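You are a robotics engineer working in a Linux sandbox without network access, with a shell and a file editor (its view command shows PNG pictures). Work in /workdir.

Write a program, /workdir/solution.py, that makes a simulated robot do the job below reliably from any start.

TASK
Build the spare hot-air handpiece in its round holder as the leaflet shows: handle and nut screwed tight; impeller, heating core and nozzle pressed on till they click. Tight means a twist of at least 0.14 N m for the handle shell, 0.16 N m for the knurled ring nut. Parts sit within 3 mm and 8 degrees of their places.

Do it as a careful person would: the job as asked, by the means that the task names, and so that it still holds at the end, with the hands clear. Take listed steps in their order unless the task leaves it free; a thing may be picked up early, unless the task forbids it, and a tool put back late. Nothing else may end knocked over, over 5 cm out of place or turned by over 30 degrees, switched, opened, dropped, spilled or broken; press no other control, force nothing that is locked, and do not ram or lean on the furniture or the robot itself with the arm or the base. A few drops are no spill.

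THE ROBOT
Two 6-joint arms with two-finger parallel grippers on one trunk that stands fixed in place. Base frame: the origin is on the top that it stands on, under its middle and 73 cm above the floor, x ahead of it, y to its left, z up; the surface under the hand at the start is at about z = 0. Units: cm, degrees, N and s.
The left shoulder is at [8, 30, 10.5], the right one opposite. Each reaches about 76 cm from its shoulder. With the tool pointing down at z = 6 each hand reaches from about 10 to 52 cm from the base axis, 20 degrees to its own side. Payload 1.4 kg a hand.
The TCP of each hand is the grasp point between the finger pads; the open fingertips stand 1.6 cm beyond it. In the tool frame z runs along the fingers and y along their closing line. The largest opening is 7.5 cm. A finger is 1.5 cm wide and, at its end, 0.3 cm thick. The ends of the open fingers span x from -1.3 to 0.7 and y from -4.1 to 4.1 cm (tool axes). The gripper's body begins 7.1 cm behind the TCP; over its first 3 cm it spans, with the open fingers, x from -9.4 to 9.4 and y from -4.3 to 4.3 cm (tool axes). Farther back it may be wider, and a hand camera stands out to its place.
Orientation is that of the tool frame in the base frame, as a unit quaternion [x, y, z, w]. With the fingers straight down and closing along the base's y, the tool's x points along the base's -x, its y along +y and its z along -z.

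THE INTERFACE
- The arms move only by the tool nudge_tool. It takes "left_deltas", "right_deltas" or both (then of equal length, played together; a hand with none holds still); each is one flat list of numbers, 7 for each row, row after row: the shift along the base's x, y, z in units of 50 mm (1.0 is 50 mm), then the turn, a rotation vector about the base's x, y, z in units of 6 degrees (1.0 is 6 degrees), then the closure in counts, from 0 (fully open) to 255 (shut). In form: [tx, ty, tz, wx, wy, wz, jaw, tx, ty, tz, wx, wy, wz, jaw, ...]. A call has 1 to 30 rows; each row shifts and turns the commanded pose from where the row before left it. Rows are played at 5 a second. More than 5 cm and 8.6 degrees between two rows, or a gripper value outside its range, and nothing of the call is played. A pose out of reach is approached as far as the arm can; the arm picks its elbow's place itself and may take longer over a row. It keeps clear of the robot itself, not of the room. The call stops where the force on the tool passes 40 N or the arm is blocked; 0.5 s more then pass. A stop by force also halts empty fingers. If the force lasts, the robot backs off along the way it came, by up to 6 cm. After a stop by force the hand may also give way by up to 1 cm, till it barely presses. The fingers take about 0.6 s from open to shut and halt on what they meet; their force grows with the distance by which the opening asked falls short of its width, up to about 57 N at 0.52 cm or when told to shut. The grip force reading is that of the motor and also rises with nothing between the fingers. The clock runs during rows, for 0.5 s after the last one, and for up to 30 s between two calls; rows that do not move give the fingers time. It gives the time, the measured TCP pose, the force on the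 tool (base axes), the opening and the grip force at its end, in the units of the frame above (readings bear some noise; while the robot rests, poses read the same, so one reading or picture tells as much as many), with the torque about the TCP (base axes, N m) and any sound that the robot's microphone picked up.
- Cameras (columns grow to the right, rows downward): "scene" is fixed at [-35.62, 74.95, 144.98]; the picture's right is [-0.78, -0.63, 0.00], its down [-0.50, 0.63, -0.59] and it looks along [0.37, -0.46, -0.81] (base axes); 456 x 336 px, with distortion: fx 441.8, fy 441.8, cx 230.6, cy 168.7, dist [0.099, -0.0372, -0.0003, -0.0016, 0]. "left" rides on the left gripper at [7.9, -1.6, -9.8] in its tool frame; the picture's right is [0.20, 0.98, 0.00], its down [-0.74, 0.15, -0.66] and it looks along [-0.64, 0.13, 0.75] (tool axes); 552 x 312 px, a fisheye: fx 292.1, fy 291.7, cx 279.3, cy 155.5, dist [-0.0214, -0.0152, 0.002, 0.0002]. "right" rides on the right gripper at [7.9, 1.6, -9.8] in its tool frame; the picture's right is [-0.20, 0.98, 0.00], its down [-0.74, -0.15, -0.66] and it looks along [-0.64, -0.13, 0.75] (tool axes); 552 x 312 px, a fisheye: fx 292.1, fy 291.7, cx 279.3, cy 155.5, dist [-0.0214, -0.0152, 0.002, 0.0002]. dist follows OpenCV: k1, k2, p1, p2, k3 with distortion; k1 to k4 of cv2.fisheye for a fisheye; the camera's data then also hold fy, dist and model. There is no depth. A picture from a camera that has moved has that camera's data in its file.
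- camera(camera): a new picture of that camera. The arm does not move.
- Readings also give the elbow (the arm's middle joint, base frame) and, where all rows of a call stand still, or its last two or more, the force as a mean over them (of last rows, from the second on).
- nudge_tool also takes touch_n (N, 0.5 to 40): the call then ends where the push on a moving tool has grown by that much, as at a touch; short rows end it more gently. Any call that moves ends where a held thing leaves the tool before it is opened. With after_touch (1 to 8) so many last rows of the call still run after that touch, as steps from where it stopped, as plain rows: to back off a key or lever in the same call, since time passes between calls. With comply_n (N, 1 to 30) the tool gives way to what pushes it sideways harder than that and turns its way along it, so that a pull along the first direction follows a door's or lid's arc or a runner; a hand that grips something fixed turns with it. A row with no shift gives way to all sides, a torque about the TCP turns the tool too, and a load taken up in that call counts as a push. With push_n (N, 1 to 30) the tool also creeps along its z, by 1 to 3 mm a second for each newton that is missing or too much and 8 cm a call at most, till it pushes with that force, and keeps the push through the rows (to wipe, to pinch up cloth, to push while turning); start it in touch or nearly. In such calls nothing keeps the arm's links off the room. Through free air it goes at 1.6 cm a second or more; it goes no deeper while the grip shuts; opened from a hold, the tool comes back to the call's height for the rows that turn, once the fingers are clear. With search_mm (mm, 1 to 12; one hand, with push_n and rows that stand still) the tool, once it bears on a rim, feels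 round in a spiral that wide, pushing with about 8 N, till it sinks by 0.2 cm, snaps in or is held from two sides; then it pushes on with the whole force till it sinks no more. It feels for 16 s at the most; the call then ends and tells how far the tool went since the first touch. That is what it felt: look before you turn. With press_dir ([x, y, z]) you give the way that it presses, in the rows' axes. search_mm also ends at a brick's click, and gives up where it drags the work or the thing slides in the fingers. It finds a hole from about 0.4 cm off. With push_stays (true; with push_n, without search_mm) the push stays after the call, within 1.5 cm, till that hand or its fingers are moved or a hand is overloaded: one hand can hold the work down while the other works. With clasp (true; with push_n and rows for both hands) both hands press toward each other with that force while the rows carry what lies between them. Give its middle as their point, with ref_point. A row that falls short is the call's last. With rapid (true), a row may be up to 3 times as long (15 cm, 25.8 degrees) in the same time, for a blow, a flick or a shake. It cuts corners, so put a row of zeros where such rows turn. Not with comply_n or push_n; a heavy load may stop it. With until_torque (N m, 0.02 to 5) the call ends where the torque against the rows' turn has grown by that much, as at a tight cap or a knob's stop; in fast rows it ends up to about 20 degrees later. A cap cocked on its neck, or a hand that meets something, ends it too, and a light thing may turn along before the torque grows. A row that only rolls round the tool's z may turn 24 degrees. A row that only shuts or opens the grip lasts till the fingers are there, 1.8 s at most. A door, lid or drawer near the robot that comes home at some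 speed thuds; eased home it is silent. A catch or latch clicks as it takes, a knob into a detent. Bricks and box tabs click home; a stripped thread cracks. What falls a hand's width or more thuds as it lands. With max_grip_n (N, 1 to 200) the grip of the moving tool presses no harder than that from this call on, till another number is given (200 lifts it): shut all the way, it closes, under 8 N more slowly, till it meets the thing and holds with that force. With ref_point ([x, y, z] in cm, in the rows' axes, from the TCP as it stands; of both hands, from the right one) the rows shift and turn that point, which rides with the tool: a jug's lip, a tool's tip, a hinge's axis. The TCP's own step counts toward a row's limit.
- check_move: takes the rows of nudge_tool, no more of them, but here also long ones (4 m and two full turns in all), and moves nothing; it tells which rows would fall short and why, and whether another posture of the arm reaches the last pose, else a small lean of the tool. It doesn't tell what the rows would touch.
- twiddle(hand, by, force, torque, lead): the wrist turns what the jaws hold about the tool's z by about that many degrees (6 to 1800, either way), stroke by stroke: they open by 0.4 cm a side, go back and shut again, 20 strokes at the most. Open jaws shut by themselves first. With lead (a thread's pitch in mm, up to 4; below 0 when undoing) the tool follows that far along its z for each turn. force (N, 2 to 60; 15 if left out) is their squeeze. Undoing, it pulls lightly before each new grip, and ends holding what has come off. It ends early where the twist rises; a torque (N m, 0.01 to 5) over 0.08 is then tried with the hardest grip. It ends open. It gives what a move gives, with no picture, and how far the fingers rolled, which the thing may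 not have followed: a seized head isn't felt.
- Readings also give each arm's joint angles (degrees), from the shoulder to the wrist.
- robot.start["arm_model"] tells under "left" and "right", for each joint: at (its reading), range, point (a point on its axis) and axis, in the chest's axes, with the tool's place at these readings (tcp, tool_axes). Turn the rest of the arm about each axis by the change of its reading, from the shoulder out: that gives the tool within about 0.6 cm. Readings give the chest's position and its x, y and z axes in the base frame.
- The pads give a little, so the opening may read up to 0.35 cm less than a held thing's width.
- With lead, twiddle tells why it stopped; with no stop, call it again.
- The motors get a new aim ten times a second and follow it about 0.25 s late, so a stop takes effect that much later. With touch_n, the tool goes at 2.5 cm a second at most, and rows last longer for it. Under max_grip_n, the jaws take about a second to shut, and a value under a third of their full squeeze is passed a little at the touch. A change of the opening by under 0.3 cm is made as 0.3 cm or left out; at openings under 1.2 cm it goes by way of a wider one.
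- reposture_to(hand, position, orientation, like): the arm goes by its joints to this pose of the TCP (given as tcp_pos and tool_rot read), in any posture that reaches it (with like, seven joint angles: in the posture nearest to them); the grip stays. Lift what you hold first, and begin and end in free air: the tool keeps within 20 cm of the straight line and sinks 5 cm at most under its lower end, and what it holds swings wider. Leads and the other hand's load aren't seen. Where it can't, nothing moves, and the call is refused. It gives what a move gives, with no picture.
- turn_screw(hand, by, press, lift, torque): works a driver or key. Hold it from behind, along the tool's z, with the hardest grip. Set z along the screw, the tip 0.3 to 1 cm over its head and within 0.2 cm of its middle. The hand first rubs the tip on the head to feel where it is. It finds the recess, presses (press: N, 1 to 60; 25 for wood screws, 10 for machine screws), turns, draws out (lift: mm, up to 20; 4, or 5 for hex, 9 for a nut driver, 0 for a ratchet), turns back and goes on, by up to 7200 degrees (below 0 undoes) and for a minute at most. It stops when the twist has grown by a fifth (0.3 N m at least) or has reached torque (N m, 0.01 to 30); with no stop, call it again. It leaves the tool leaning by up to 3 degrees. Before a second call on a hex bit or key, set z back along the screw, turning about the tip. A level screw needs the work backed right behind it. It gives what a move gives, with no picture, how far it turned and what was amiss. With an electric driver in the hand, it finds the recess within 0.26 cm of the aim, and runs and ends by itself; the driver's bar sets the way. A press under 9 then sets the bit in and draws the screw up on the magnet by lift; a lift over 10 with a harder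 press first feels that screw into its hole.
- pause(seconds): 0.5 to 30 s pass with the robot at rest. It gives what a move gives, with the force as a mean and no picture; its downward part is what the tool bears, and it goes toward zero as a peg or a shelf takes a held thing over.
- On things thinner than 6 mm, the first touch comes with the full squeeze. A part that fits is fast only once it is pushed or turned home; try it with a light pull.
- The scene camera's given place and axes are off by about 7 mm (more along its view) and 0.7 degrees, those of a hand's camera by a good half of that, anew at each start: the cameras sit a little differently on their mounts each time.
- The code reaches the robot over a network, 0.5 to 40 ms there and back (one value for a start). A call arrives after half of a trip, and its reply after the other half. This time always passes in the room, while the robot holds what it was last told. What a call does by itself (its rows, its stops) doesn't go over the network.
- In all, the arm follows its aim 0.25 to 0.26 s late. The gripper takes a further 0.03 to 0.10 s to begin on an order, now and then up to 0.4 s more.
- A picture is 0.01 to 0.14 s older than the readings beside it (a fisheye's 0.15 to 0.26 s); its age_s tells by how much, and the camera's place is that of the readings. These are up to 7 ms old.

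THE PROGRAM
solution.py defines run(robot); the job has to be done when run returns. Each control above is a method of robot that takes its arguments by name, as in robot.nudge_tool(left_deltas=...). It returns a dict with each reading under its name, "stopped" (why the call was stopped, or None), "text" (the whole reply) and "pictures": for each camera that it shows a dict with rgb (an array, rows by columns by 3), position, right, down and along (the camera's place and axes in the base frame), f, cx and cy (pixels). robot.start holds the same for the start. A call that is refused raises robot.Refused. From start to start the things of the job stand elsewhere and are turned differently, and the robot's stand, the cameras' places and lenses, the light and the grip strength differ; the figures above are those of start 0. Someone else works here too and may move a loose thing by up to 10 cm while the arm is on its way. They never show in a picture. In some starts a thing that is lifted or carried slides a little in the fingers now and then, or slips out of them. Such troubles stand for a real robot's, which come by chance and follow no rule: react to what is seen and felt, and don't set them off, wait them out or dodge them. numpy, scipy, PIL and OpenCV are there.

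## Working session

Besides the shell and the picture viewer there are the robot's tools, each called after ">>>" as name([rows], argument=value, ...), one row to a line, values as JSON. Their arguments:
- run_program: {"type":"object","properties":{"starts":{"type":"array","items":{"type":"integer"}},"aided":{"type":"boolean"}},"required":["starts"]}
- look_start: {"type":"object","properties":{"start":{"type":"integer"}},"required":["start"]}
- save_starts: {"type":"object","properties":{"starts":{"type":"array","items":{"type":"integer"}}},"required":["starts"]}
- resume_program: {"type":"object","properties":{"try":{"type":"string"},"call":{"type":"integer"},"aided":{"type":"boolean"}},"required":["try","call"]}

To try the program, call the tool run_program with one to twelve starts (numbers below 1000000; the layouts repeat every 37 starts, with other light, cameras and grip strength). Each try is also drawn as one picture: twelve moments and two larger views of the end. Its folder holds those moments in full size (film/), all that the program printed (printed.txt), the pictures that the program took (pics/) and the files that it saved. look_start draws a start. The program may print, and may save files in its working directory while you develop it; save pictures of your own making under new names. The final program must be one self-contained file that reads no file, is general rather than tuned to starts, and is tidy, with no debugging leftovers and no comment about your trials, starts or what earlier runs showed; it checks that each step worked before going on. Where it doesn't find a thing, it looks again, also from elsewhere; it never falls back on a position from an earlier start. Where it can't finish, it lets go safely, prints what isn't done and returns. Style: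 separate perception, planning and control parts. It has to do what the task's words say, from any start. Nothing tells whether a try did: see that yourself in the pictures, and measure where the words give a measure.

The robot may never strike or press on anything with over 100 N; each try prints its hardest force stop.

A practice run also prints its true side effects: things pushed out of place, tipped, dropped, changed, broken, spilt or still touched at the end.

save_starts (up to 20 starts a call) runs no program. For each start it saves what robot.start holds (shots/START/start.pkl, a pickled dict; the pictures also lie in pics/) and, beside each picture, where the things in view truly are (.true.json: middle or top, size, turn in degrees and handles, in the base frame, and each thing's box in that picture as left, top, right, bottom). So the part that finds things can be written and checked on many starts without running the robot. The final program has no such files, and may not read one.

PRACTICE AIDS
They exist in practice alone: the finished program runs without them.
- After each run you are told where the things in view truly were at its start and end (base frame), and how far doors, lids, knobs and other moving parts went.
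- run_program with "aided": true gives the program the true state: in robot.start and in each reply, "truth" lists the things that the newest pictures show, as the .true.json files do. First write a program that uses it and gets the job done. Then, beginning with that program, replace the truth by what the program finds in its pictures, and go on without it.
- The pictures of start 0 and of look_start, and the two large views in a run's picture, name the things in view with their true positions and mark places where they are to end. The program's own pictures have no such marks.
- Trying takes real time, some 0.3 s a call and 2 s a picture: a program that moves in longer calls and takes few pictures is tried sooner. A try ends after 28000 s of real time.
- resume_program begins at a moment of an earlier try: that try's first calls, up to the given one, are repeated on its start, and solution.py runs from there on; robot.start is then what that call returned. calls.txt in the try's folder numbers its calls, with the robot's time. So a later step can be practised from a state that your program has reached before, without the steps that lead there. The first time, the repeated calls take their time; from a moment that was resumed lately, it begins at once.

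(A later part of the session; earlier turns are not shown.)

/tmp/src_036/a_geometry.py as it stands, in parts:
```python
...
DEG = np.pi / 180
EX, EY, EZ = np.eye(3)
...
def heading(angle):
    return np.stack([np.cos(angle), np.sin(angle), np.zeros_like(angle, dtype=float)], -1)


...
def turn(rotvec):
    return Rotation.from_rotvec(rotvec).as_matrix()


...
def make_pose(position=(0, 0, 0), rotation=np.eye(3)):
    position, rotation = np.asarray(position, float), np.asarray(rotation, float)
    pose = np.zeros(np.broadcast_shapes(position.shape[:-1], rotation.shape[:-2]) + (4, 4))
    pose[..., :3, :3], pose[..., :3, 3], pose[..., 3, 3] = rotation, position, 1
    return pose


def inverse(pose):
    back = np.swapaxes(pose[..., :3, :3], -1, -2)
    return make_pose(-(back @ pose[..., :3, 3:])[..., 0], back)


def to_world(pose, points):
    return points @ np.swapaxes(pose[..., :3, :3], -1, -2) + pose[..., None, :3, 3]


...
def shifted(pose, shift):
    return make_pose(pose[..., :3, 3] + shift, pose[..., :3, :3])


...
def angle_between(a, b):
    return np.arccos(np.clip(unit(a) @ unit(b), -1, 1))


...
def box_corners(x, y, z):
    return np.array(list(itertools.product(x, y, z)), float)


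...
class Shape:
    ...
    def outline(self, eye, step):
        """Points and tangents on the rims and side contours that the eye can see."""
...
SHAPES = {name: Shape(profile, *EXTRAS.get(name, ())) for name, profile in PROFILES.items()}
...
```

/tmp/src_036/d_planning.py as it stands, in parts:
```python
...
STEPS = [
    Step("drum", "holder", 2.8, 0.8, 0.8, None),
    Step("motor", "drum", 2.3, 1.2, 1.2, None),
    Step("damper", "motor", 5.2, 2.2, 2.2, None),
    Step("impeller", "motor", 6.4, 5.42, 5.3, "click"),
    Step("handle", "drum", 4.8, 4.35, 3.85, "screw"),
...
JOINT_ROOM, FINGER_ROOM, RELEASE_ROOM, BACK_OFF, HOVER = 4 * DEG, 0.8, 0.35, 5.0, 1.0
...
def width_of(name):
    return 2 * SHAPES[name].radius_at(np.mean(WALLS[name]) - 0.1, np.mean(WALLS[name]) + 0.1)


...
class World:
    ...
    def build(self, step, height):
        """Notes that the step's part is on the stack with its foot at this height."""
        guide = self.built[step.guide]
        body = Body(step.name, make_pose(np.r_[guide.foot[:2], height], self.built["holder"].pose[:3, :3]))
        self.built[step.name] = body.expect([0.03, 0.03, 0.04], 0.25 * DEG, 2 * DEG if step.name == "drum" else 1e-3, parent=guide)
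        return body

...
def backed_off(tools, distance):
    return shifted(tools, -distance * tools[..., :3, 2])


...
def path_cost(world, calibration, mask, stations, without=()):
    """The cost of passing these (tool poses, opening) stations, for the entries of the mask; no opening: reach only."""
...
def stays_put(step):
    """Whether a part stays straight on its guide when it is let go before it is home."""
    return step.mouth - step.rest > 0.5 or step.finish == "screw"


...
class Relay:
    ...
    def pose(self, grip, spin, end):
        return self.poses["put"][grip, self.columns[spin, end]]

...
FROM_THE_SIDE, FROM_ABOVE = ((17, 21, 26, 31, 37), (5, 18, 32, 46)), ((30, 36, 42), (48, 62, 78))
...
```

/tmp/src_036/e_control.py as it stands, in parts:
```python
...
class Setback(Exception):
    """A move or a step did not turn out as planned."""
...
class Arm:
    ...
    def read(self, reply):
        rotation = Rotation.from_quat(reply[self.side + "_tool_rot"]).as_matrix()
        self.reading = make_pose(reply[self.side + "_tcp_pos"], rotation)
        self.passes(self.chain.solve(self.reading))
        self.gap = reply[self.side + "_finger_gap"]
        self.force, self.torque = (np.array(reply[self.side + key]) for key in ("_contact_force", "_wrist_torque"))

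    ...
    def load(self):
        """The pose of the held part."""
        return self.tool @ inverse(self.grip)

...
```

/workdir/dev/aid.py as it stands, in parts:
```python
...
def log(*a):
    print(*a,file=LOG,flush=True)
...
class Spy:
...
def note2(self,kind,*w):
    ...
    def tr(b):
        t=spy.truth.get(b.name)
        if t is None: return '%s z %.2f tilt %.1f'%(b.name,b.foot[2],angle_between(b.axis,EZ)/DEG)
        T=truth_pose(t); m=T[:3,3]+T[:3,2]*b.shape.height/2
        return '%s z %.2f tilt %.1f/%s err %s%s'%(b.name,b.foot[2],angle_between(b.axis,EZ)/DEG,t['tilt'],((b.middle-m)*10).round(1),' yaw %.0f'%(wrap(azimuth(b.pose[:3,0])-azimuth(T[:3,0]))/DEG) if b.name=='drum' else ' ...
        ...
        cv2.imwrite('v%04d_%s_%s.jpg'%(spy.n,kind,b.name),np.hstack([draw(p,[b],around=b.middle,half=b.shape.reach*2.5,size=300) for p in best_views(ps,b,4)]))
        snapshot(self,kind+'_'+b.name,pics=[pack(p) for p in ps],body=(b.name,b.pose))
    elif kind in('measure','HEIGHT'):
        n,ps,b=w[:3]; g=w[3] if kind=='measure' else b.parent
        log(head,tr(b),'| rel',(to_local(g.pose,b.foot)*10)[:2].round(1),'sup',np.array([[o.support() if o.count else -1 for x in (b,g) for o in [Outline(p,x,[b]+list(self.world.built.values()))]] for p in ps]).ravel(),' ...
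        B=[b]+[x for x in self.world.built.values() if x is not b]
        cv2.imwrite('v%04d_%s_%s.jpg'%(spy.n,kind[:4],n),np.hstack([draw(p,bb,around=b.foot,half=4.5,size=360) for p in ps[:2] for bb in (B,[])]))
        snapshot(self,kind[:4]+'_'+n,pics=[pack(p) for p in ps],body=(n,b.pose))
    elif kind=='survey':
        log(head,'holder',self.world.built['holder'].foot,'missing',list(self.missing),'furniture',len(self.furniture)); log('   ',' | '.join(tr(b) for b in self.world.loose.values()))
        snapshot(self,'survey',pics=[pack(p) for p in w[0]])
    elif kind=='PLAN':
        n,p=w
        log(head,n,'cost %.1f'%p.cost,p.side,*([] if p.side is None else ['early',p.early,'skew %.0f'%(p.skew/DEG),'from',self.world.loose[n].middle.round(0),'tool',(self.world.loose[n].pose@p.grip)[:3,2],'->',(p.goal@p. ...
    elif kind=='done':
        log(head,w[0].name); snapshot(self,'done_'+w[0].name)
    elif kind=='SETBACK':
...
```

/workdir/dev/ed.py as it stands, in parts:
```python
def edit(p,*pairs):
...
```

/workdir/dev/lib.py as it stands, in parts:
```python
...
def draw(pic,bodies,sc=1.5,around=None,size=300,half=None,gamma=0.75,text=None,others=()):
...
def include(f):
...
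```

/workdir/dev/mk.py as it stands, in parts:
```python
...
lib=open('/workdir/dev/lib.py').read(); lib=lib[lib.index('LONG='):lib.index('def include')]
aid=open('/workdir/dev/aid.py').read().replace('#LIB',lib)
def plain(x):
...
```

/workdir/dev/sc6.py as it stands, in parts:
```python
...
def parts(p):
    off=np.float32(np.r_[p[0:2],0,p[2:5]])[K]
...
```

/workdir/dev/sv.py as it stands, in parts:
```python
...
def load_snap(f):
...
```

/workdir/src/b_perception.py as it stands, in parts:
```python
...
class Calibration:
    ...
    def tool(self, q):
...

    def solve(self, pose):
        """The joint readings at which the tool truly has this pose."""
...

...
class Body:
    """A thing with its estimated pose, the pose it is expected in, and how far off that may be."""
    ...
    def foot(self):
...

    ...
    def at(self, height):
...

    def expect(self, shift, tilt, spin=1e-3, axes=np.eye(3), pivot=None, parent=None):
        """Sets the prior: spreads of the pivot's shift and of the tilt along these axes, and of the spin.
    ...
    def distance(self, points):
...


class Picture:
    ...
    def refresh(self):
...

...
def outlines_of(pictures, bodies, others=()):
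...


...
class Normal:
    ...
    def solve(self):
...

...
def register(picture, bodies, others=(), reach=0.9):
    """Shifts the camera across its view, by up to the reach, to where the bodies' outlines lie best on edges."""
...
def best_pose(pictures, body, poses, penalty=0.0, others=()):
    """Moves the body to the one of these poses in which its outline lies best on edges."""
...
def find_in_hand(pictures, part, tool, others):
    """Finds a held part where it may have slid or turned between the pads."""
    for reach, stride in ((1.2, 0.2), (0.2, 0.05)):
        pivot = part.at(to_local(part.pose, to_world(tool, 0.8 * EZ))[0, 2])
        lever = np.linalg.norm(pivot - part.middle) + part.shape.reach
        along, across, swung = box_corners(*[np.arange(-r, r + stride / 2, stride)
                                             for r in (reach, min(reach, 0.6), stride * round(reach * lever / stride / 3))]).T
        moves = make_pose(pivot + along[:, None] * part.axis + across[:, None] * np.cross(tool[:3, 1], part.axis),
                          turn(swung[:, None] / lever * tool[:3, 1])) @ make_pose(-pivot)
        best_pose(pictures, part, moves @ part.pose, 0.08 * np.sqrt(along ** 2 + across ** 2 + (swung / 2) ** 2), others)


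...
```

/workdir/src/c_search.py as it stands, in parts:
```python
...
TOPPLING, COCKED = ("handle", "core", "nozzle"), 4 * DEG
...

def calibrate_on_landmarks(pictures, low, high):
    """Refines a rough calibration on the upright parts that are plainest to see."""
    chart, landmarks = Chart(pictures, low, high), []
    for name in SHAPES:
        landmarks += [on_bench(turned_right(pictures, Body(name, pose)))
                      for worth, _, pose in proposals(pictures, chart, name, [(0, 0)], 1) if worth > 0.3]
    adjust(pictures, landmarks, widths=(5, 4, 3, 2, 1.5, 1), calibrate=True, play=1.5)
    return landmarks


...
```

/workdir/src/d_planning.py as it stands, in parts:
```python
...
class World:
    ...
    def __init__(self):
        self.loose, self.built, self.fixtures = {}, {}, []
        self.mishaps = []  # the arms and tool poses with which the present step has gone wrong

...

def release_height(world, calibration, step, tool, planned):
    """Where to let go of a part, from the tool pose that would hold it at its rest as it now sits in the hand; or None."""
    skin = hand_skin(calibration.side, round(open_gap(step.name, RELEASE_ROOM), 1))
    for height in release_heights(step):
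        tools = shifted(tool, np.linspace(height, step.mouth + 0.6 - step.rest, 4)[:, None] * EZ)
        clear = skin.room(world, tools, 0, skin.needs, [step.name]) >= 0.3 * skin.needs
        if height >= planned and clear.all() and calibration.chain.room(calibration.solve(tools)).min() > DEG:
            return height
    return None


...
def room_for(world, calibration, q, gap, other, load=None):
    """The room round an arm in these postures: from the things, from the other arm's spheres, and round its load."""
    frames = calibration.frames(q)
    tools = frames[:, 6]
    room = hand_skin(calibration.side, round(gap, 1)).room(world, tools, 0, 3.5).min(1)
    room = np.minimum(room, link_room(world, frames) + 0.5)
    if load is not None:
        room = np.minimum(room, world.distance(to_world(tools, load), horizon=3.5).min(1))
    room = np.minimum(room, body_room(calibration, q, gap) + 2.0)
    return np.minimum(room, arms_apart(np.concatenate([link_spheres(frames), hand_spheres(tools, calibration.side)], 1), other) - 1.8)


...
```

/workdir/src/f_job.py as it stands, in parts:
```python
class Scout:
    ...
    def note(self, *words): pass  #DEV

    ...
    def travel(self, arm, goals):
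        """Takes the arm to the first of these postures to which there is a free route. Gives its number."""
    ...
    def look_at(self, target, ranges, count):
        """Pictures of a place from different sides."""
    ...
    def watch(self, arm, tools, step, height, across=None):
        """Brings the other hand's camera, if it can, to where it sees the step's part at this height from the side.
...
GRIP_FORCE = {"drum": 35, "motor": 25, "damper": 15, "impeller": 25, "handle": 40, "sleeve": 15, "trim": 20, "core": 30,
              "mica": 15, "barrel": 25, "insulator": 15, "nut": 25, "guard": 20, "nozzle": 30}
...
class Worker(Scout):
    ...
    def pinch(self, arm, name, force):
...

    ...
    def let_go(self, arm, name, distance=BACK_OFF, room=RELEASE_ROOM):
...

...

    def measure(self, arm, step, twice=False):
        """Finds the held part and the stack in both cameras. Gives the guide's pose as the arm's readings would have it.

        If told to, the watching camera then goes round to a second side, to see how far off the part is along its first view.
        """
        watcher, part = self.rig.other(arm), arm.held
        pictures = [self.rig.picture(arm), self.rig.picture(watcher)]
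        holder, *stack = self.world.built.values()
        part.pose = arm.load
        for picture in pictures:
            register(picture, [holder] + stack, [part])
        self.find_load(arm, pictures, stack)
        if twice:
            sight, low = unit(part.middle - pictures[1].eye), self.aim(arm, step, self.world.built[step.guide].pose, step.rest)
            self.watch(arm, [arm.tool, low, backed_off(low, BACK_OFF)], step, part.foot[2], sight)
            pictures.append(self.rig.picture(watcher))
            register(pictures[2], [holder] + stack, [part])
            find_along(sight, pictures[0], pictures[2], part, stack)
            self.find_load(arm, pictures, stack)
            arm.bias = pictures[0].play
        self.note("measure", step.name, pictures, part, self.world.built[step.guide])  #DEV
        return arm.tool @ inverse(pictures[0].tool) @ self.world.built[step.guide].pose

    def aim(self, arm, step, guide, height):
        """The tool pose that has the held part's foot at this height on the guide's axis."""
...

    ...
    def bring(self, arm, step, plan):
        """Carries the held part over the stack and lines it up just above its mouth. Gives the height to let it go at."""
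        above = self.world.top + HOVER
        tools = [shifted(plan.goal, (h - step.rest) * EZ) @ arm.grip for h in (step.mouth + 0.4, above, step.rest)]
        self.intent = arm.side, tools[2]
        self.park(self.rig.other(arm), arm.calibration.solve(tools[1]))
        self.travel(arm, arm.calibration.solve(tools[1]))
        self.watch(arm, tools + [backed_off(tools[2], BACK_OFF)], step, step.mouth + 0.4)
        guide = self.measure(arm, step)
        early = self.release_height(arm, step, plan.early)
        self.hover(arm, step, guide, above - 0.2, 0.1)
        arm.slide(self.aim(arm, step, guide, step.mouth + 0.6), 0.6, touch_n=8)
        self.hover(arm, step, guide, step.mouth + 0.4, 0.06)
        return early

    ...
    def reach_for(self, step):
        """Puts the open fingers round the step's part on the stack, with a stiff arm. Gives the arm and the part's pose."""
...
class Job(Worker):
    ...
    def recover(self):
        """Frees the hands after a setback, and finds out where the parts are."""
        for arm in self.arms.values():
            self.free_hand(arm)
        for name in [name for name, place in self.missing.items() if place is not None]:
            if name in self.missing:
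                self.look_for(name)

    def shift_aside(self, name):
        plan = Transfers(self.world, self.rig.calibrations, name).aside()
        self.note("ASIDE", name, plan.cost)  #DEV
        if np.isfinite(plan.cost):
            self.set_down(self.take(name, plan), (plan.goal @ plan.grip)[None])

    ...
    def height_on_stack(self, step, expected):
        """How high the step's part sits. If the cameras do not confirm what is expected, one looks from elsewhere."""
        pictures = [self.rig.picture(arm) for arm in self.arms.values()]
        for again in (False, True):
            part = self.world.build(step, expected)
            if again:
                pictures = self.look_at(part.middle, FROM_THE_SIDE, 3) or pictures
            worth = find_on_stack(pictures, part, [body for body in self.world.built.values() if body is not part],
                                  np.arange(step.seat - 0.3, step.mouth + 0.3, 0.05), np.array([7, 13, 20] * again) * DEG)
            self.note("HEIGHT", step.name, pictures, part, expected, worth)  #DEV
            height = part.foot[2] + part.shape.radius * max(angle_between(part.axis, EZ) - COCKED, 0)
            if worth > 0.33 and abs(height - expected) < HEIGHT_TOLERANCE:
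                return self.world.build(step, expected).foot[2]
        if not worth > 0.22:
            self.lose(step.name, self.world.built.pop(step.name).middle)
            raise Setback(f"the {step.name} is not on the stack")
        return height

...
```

```bash
cd /workdir && python - <<'EOF'
exec(open('dev/ed.py').read())
edit('b_perception.py',(('''        along, across, swung = box_corners''','''        moves = make_pose(pivot + along'''),
'''        spans = 2 * reach, min(reach, 0.6), stride * round(reach * lever / stride / 3)
        along, across, swung = box_corners(*[np.arange(-span, span + stride / 2, stride) for span in spans]).T
'''),
('''        best_pose(pictures, part, moves @ part.pose, 0.08 * np.sqrt(along ** 2 + across ** 2 + (swung / 2) ** 2), others)''',
'''        slid = np.sqrt(along ** 2 + across ** 2 + (swung / 2) ** 2)
        best_pose(pictures, part, moves @ part.pose, 0.1 * np.log1p(slid), others)'''))
edit('c_search.py',('''def calibrate_on_landmarks''','''def find_lean(pictures, stack, others=()):
    """Tells whether the pictures show the stack leaning in its holder. If they do, its parts are given that lean."""
    holder, *parts = stack
    if not parts:
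        return False
    ticks = np.arange(-15, 15.1, 0.6) * DEG
    tilts, pivot = box_corners(ticks, ticks, [0]), parts[0].at(0.9)
    angles = np.linalg.norm(tilts, axis=1)
    moves = make_pose(pivot + parts[0].shape.radius * angles[:, None] * EZ, turn(tilts)) @ make_pose(-pivot)
    fits, count = np.zeros(len(tilts)), 60
    for picture in pictures:
        outlines = outlines_of([picture], parts, [holder, *others])
        fit = sum((outline.fit(moves @ outline.body.pose) for outline in outlines), np.zeros(len(tilts)))
        fits += cv2.dilate(fit.reshape(len(ticks), -1), np.ones((3, 3))).ravel()
        count += sum(outline.count for outline in outlines)
    if fits.max() - fits[angles < COCKED].max() < 0.13 * count:
        return False
    for part in parts:
        part.pose = moves[fits.argmax()] @ part.pose
    parts[0].expect(0.1, DEG, 2 * DEG, parent=holder)
    return True


def calibrate_on_landmarks'''))
edit('d_planning.py',('''def release_height(world''','''def plan_stops(world, calibration, name, tool):
    """Where to stop short of a tool pose just over the stack, so that a part that has slid down in the fingers meets
    nothing: higher up, or else to the side. Gives the poses, best first, and last that pose itself."""
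    aside = (SHAPES[name].radius + 3.5) * heading(np.arange(8) * 45 * DEG)
    shifts = np.vstack([2.5 * EZ, aside + 1.2 * EZ, aside])
    stations = [(shifted(tool, share * shifts), width_of(name)) for share in (1, 0.5)]
    costs = path_cost(world, calibration, np.ones(len(shifts), bool), stations, [name]) - 3 * shifts[:, 2]
    return shifted(tool, np.vstack([shifts[np.argsort(costs)][:min(np.isfinite(costs).sum(), 2)], np.zeros(3)]))


def release_height(world'''),
('''world.distance(to_world(tools, load), horizon=3.5)''','''world.distance(to_world(tools, load) - EZ, horizon=3.5)'''),
('''from the other arm's spheres, and round its load."""''','''from the other arm's spheres, and round its load,
    which may hang a little lower than it was taken."""'''),
('''        self.mishaps = []  # the arms''','''        self.leaning = False  # whether the stack was seen to lean in its holder
        self.mishaps = []  # the arms'''))
edit('f_job.py',
('''    def measure(self, arm, step, twice=False):''','''    def check_stack(self, pictures, others):
        if find_lean(pictures, [body for body in self.world.built.values() if body not in others], others):
            self.world.leaning = True
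            raise Setback("the stack leans")

    def measure(self, arm, step, twice=False):'''),
('''        part.pose = arm.load
        for picture in pictures:
''','''        part.pose = arm.load
        if part.foot[2] > self.world.top:
            self.check_stack(pictures, [part])
        for picture in pictures:
'''),
('''        self.travel(arm, arm.calibration.solve(tools[1]))
        self.watch(arm, tools + [backed_off(tools[2], BACK_OFF)], step, step.mouth + 0.4)
        guide = self.measure(arm, step)
        early = self.release_height(arm, step, plan.early)
''','''        self.travel(arm, arm.calibration.solve(plan_stops(self.world, arm.calibration, step.name, tools[1])))
        self.note("STOP", (arm.tool - tools[1])[:3, 3])  #DEV
        self.watch(arm, tools + [backed_off(tools[2], BACK_OFF), arm.tool], step, step.mouth + 0.4)
        guide = self.measure(arm, step)
        early = self.release_height(arm, step, plan.early)
        if arm.load[2, 3] < above - 0.4:
            arm.slide(shifted(arm.tool, (above - arm.load[2, 3]) * EZ), 0.6)
        arm.slide(self.aim(arm, step, guide, above), 0.8, touch_n=8)
'''),
('''        for name in [name for name, place in self.missing.items() if place is not None]:
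''','''        if self.world.leaning:
            self.straighten()
        for name in [name for name, place in self.missing.items() if place is not None]:
'''),
('''    def shift_aside(self, name):''','''    def rebuild(self):
        """Notes that the stack stands upright. Gives the steps whose parts are on it."""
        steps = [step for step in STEPS if step.name in self.world.built]
        for step in steps:
            self.world.build(step, step.seat if step.name in self.done else step.rest)
        return steps

    def straighten(self):
        """Looks at the stack from the side. If it still leans, takes it by a part and stands it upright."""
        pictures = self.look_at(self.world.built["holder"].at(0.7 * self.world.top), FROM_THE_SIDE, 3)
        step = [step for step in self.rebuild() if stays_put(step)][-1]
        body = self.world.built[step.name]
        upright = body.pose
        if find_lean(pictures, list(self.world.built.values())):
            self.note("LEAN", step.name, pictures, body)  #DEV
            arm, _ = self.reach_for(step)
            self.pinch(arm, step.name, GRIP_FORCE[step.name])
            arm.slide(upright @ inverse(body.pose) @ arm.tool, 0.3, rests=2, touch_n=15)
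            self.let_go(arm, step.name, 3.5)
            self.rebuild()
        self.world.leaning = False

    def shift_aside(self, name):'''),
('''                pictures = self.look_at(part.middle, FROM_THE_SIDE, 3) or pictures
''','''                pictures = self.look_at(part.middle, FROM_THE_SIDE, 3) or pictures
            self.check_stack(pictures, [part])
'''))
s=open('dev/aid.py').read()
s=s.replace("    elif kind=='survey':","""    elif kind=='LEAN':
        n,ps,b=w; log(head,tr(b)); cv2.imwrite('v%04d_lean.jpg'%spy.n,np.hstack([draw(p,list(self.world.built.values()),around=b.foot,half=12,size=400) for p in ps]))
    elif kind=='survey':""")
open('dev/aid.py','w').write(s)
EOF
cat > dev/t26.py <<'EOF'
exec(open('/workdir/dev/lib.py').read()); include('sv.py'); include('t21.py')
def best_pose_(*a): pass
N=0
for f in sorted(glob.glob('runs/03[67]_start*/s*_[mH][eE]*.pkl'))[int(sys.argv[1])::2]:
    st,cal,pics,W=load_snap(f); n=st['body'][0]
    if 'handle' in W.built and n!='handle': continue
    for p in pics: p.play=np.zeros(6); p.refresh()
    part=Body(n,st['body'][1]); stack=[b for b in W.built.values() if b.name!=n]
    for b in stack[1:]: b.pose=make_pose(np.r_[stack[0].foot[:2],b.foot[2]],stack[0].pose[:3,:3])
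    N+=1
    if find_lean(pics,stack,[part]): print(f,st['truth']['drum']['tilt'],angle_between(stack[1].axis,EZ)/DEG)
print(N)
EOF
cat > dev/t27.py <<'EOF'
# simulated slides: start from a grip that is off by a slide along gravity
exec(open('/workdir/dev/lib.py').read()); include('sv.py')
rng=np.random.default_rng(int(sys.argv[1])); R=[]
for d in sorted(glob.glob('runs/036_start*'))[int(sys.argv[1])::2]:
    prev=None
    for f in sorted(glob.glob(d+'/s*_meas*.pkl')):
        n=f.split('_')[-1][:-4]
        if n==prev: continue
        prev=n
        st,cal,pics,W=load_snap(f); pics=pics[:2]; own=pics[0]; true=st['body'][1]; out=[]
        for slide in (0,rng.uniform(1.0,2.3)):
            for p in pics: p.play=np.zeros(6); p.refresh()
            grip=st['arms'][own.calibration.side][4]; ref=own.tool@inverse(grip)
            holder,*stack=W.built.values(); part=Body(n,shifted(ref,slide*EZ)); g=inverse(part.pose)@own.tool
            for p in pics: register(p,[holder]+stack,[part])
            part.pose=own.tool@inverse(g); find_in_hand(pics,part,own.tool,stack)
            out.append(np.linalg.norm(part.middle-Body(n,own.tool@inverse(grip)).middle))
        R.append(out)
        if max(out)>0.3: print(f[9:],'slide %.1f'%slide,np.round(out,2),flush=True)
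print(len(R),np.percentile(R,[50,90,100],axis=0).T)
EOF
export OMP_NUM_THREADS=1 OPENBLAS_NUM_THREADS=1
( (timeout 570 python dev/t26.py 0; timeout 400 python dev/t27.py 0) > /tmp/o0 2>&1 &) ; (timeout 570 python dev/t26.py 1; timeout 400 python dev/t27.py 1) > /tmp/o1 2>&1; sleep 10; cat /tmp/o0 /tmp/o1
```

```text
138
start0/s0585_meas_mica.pkl slide 1.7 [0.11 0.41]
start16/s0755_meas_nut.pkl slide 1.5 [0.   0.32]
84 [[0.02 0.1  0.2 ]
 [0.05 0.15 0.41]]
139
start19/s0127_meas_motor.pkl slide 1.3 [0.02 0.55]
start53/s0219_meas_impeller.pkl slide 1.5 [0.   0.32]
84 [[0.01 0.06 0.11]
 [0.06 0.12 0.55]]
```

```bash
cd /workdir && n=$(grep -n "PLAN mica" runs/037_start41/log.txt | head -1 | cut -d: -f1); tail -n +$n runs/037_start41/log.txt | cut -c1-210 | grep -v " slid " | head -36; grep -B4 -A8 "did not close" runs/037_start47/log.txt | cut -c1-210
```

```text
535 t=827 w=1142 PLAN mica cost 4.8 left early 0.0 skew 0 from [15. 21.  3.] tool [ 0.43  0.25 -0.87] -> [ 0.48  0.13 -0.87] to [33. 34. 17.]
538 t=832 w=1144 take mica z 0.01 tilt 0.0/0 err [-3.1  1.   0.1] moved [ 1.6  0.8  0.   0.  -0.   0. ] worth 0.69
543 t=840 w=1148 gripped 1.98 2.00 [ 0.2  0.7 -1.3  0.2 -0.1 -0.3]
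548 t=851 w=1155 measure mica z 23.87 tilt 10.2/0 err [-1.7  0.8  1.3] | rel [5.1 3. ] sup [0.73 0.63 0.56 0.61] play [0.1 0.2]
558 t=860 w=1161 measure mica z 22.87 tilt 0.5/10 err [-1.2  0.3  1.7] | rel [ 0.8 -0.9] sup [0.73 0.68 0.56 0.6 ] play [0.  0.2]
566 t=869 w=1167    down 22.56 [-2.88 -0.74] 3.21 [-0.8  0.8  3.1]
573 t=876 w=1175 measure mica z 23.02 tilt 0.5/10 err [-1.4  0.7  2.2] | rel [-0.5 -0.9] sup [0.73 0.71 0.57 0.64 0.36 0.73] play [0.1 0.2 0.3]
586 t=892 w=1187    down 21.68 [-2.18 -0.73] 3.09 [-1.3 -0.1  2.4]
590 t=894 w=1191 measure mica z 22.10 tilt 0.6/10 err [-3.  -0.3  2. ] | rel [1.5 0.1] sup [0.7  0.67 0.5  0.69] play [0.2 0.3]
601 t=907 w=1202    down 21.69 [-2.34 -0.98] 3.16 [-2.1  0.3  3.8]
607 t=910 w=1209 measure mica z 22.34 tilt 0.5/9 err [-2.2 -0.2  2.4] | rel [0.5 0. ] sup [0.7  0.66 0.44 0.7 ] play [0.2 0.3]
614 t=919 w=1217    down 21.63 [-2.22 -0.75] 2.87 [-2.   0.4  4.1]
623 t=930 w=1230 measure mica z 22.09 tilt 1.2/8 err [-2.6 -0.5  1.9] | rel [1.  0.3] sup [0.79 0.64 0.45 0.77 0.66 0.7 ] play [0.1 0.3 0.2]
634 t=942 w=1241    down 21.74 [-2.69 -0.56] 3.18 [-0.6 -0.3  2.2]
639 t=945 w=1246 measure mica z 22.23 tilt 0.6/9 err [-2.8 -0.7  2.3] | rel [1.9 1.1] sup [0.8  0.67 0.67 0.7 ] play [0.1 0.1]
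650 t=957 w=1257    down 21.77 [-2.5  -0.19] 2.99 [-1.7 -0.6  3.5]
655 t=960 w=1261 measure mica z 22.28 tilt 0.5/9 err [-3.4 -1.2  0.8] | rel [1.1 0.3] sup [0.79 0.65 0.74 0.62] play [0.2 0.1]
662 t=968 w=1268    down 21.76 [-1.99 -0.42] 2.99 [-0.8  0.3  2.9]
669 t=978 w=1279 measure mica z 22.20 tilt 0.8/9 err [-1.6  0.   1. ] | rel [0.5 0.2] sup [0.76 0.61 0.77 0.67 0.64 0.74] play [0.2 0.2 0.3]
675 t=985 w=1286    down 21.74 [-2.31 -0.31] 2.96 [-0.7 -0.7  3.5]
681 t=991 w=1291 SETBACK the mica does not slide home @ ['put_on', 'slide_on', 'lower']
695 t=1011 TRUTH-MOVED mica [37.9, 50.0, 2.6] -> [38.1, 50.3, 2.5] tilt 8 0 last seen call 694
696 t=1014 w=1304 PLAN mica cost 2.6 left early 0.0 skew 0 from [38. 50.  3.] tool [ 0.66  0.38 -0.64] -> [ 0.67  0.38 -0.64] to [33. 34. 17.]
699 t=1018 w=1306 take mica z 0.00 tilt 0.0/0 err [-0.9  1.9  0. ] moved [ 1.7  4.7  0.   0.  -0.   0. ] worth 0.70
711 t=1032 w=1311 gripped 1.98 2.00 [ 1.5  0.8  1.7  0.5 -0.2 -0.2]
716 t=1044 w=1318 measure mica z 23.68 tilt 0.3/1 err [-3.9 -0.9  0.8] | rel [ 0.2 -2.3] sup [0.84 0.74 0.97 0.59] play [0.1 0.1]
724 t=1050 w=1323 measure mica z 22.83 tilt 1.2/1 err [-4.4 -0.8  1.3] | rel [ 0.  -0.7] sup [0.84 0.79 0.87 0.63] play [0.1 0.1]
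737 t=1066 w=1334    down 17.12 [-1.92 -0.64] 2.18 [-1.3 -0.1  2. ]
742 t=1071 w=1338 HEIGHT mica z 17.16 tilt 0.4/0 err [-4.7 -1.   1.6] | rel [-0.2  0.2] sup [0.72 0.42 0.69 0.7 ] play [0.  0.2] exp 17.05 worth 0.70
742 t=1071 w=1338 done mica
742 t=1071 w=1339 PLAN barrel cost 1.2 left early 0.0 skew 0 from [29. 20.  4.] tool [ 0.62 -0.17 -0.77] -> [ 0.62  0.16 -0.77] to [33. 34. 16.]
746 t=1082 w=1342 take barrel z 0.01 tilt 0.1/0 err [-4.1 -1.7  0.1] moved [ 0.4  0.   0.   0.  -0.   0. ] worth 0.68
753 t=1092 w=1346 gripped 2.51 2.56 [ 0.  -0.6  0.6 -0.  -0.3  0. ]
758 t=1103 w=1352 measure barrel z 23.91 tilt 1.1/0 err [-5.1 -1.   1.1] | rel [-0.3 -0.2] sup [0.67 0.67 0.69 0.73] play [0.1 0.2]
764 t=1108 w=1356 measure barrel z 22.57 tilt 0.2/1 err [-4.5 -1.1  1.7] | rel [-0.1  0.1] sup [0.66 0.89 0.67 0.78] play [0.1 0.2]
773 t=1121 w=1364    down 16.06 [-2.79 -0.39] 2.16 [-1.  -0.1  2.3]
438 t=648 w=1028 done sleeve
438 t=648 w=1029 PLAN trim cost 3.4 right early 0.0 skew 0 from [21. -9.  1.] tool [ 0.25  0.43 -0.87] -> [ 0.36  0.35 -0.87] to [33. -6. 13.]
442 t=656 w=1032 take trim z 0.00 tilt 0.1/0 err [2.6 0.9 0. ] moved [-0.5  0.4 -0.   0.  -0.   0. ] worth 0.45
443 t=656 TRUTH-MOVED trim [20.9, -9.5, 0.6] -> [23.6, -4.1, 0.6] tilt 0 0 last seen call 442
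447 t=666 w=1036 SETBACK the fingers did not close on the trim @ ['put_on', 'take', 'pinch']
455 t=683 w=1046 found trim z 0.00 tilt 0.0/0 err [3.1 0.  0. ] [23.91 -4.1   0.6 ]
455 t=683 w=1047 PLAN trim cost 3.6 left early 0.0 skew 0 from [24. -4.  1.] tool [ 0.43 -0.25 -0.87] -> [ 0.35 -0.35 -0.87] to [33. -6. 13.]
459 t=694 w=1050 take trim z 0.00 tilt 0.0/0 err [3.6 0.4 0. ] moved [ 0.5  0.4  0.  -0.  -0.  -0. ] worth 0.51
464 t=702 w=1054 gripped 4.40 4.40 [-0.1  0.2 -2.7  0.2  0.2 -0.2]
469 t=711 w=1060 slid [-1.3 -0.   1.  -0.  -0.1  0. ]
469 t=711 w=1060 measure trim z 18.41 tilt 1.4/1 err [4.5 0.9 0.1] | rel [-1.4  0.6] sup [0.51 0.52 0.59 0.41] play [0.1 0.6]
476 t=716 w=1065 slid [ 0.3 -0.1 -0.3 -0.2 -0.4  0.1]
476 t=716 w=1065 measure trim z 16.46 tilt 0.9/0 err [3.4 0.7 0.6] | rel [ 0.1 -0.7] sup [0.47 0.52 0.57 0.44] play [0.1 0.6]
```

```bash
cd /workdir && python - <<'EOF'
import cv2,glob,numpy as np
fs=[glob.glob('/workdir/runs/037_start41/v%04d*'%n)[0] for n in (548,558,623)]
cv2.imwrite('/tmp/a.png',np.vstack([cv2.imread(f) for f in fs]))
EOF
grep -E "^(548|558|571|573) .*slid" runs/037_start41/log.txt
```

```text
548 t=851 w=1155 slid [ 1.1 -0.  -2.2  0.2 10.2 -0.2]
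558 t=860 w=1161 slid [-0.2  0.  -0.   0.1  0.  -0.1]
571 t=872 w=1172 slid [-0.1 -0.   0.2  0.1 -0.1 -0.1]
573 t=876 w=1175 slid [ 0.1 -0.  -0.1  0.  -0.2 -0. ]
```

View /tmp/a.png

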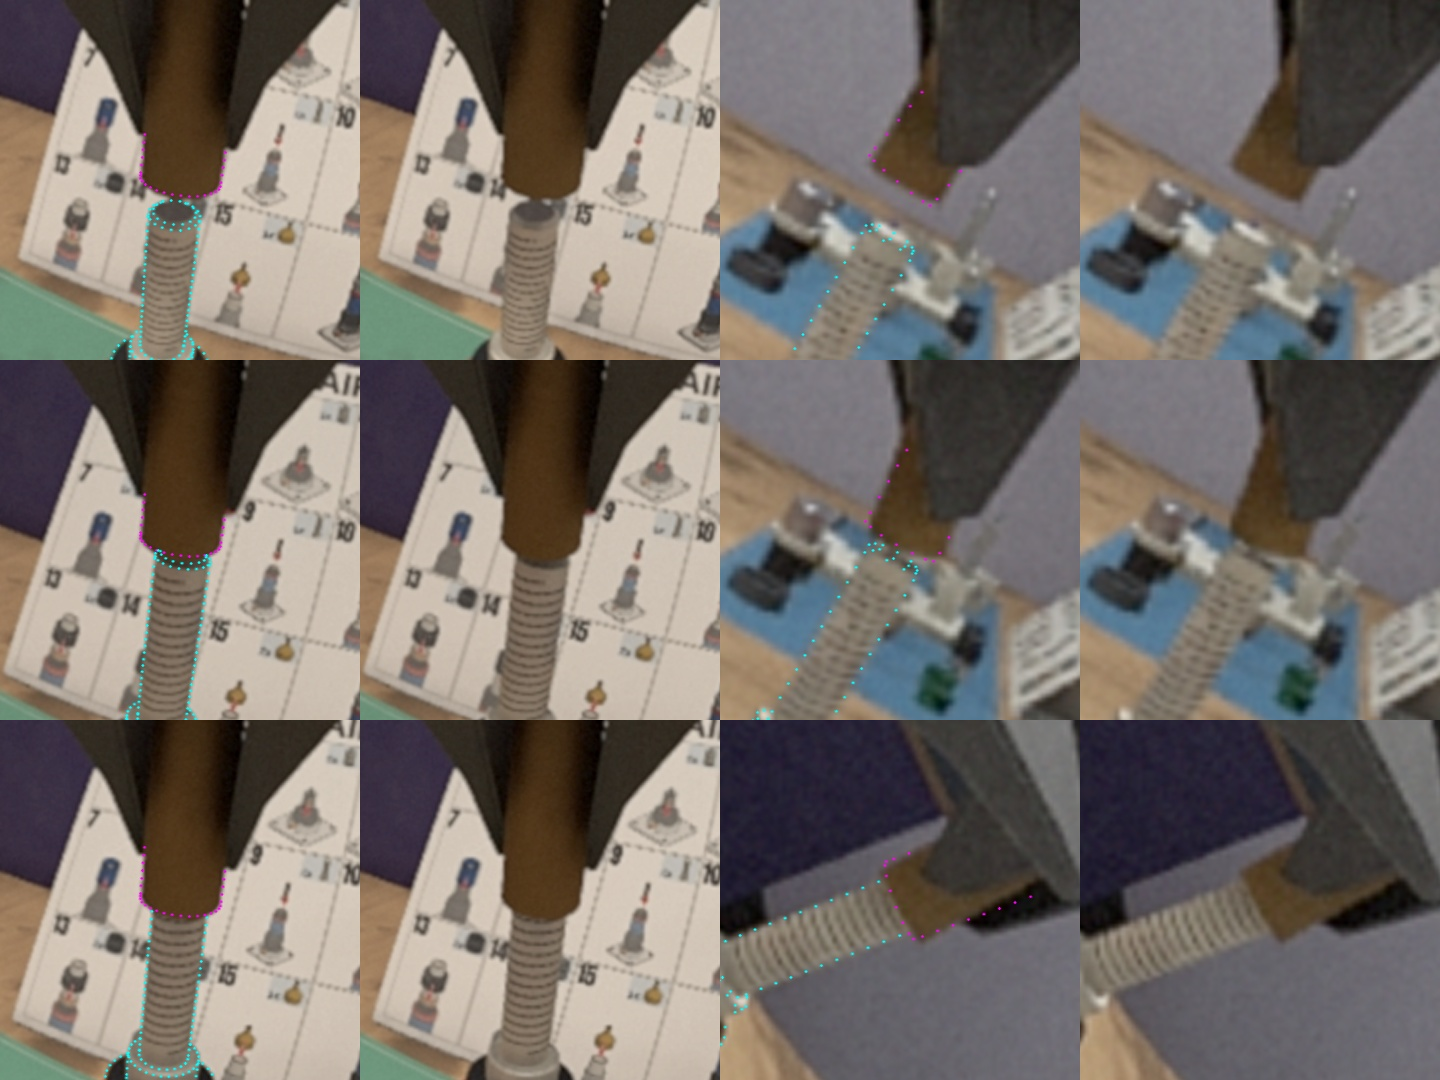

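```bash
cd /workdir; ls; ls src dev runs | head -120; wc -l src/*.py
```

```text
dev
pics
runs
shots
solution.py
src
start0
view
dev:
aid.py
ba1.py
base.py
base2.py
c1.py
cal0.pkl
cal1.pkl
cal10.pkl
cal12.pkl
cal14.pkl
cal16.pkl
cal2.pkl
cal3.pkl
cal4.pkl
cal5.pkl
cal7.pkl
cal8.pkl
cam.py
cm.py
cm2.py
crops.py
e1.py
e2.py
ed.py
err1.py
fing.py
fing2.py
fing3.py
fit0.py
full.py
h1.py
k1.py
kin.py
leaf.py
lib.py
m0.py
m1.py
m2.py
m3.py
mk.py
mont.py
own0.pkl
own1.pkl
own10.pkl
own12.pkl
own14.pkl
own16.pkl
own2.pkl
own3.pkl
own4.pkl
own5.pkl
own7.pkl
own8.pkl
p1.py
p2.py
p3.py
p4.py
p5.py
pecks.py
ref0.pkl
ref1.pkl
ref10.pkl
ref12.pkl
ref14.pkl
ref16.pkl
ref2.pkl
ref3.pkl
ref4.pkl
ref5.pkl
ref7.pkl
ref8.pkl
rel.py
s1.pkl
sc1.py
sc10.py
sc11.py
sc2.py
sc3.py
sc4.py
sc5.py
sc6.py
sc7.py
sc8.py
sc9.py
sh1.py
sh2.py
show.py
show.sh
strokes.py
sum.py
sv.py
t.py
t1.py
t10.py
t11.py
t12.py
t13.py
t14.py
t15.py
t16.py
t17.py
t18.py
t19.py
t2.py
t20.py
t21.py
t22.py
t23.py
t24.py
t25.py
t26.py
t27.py
t3.py
t4.py
t5.py
t6.py
t7.py
t8.py
t9.py
   438 src/a_geometry.py
   456 src/b_perception.py
   374 src/c_search.py
   666 src/d_planning.py
   197 src/e_control.py
   625 src/f_job.py
  2756 total
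```

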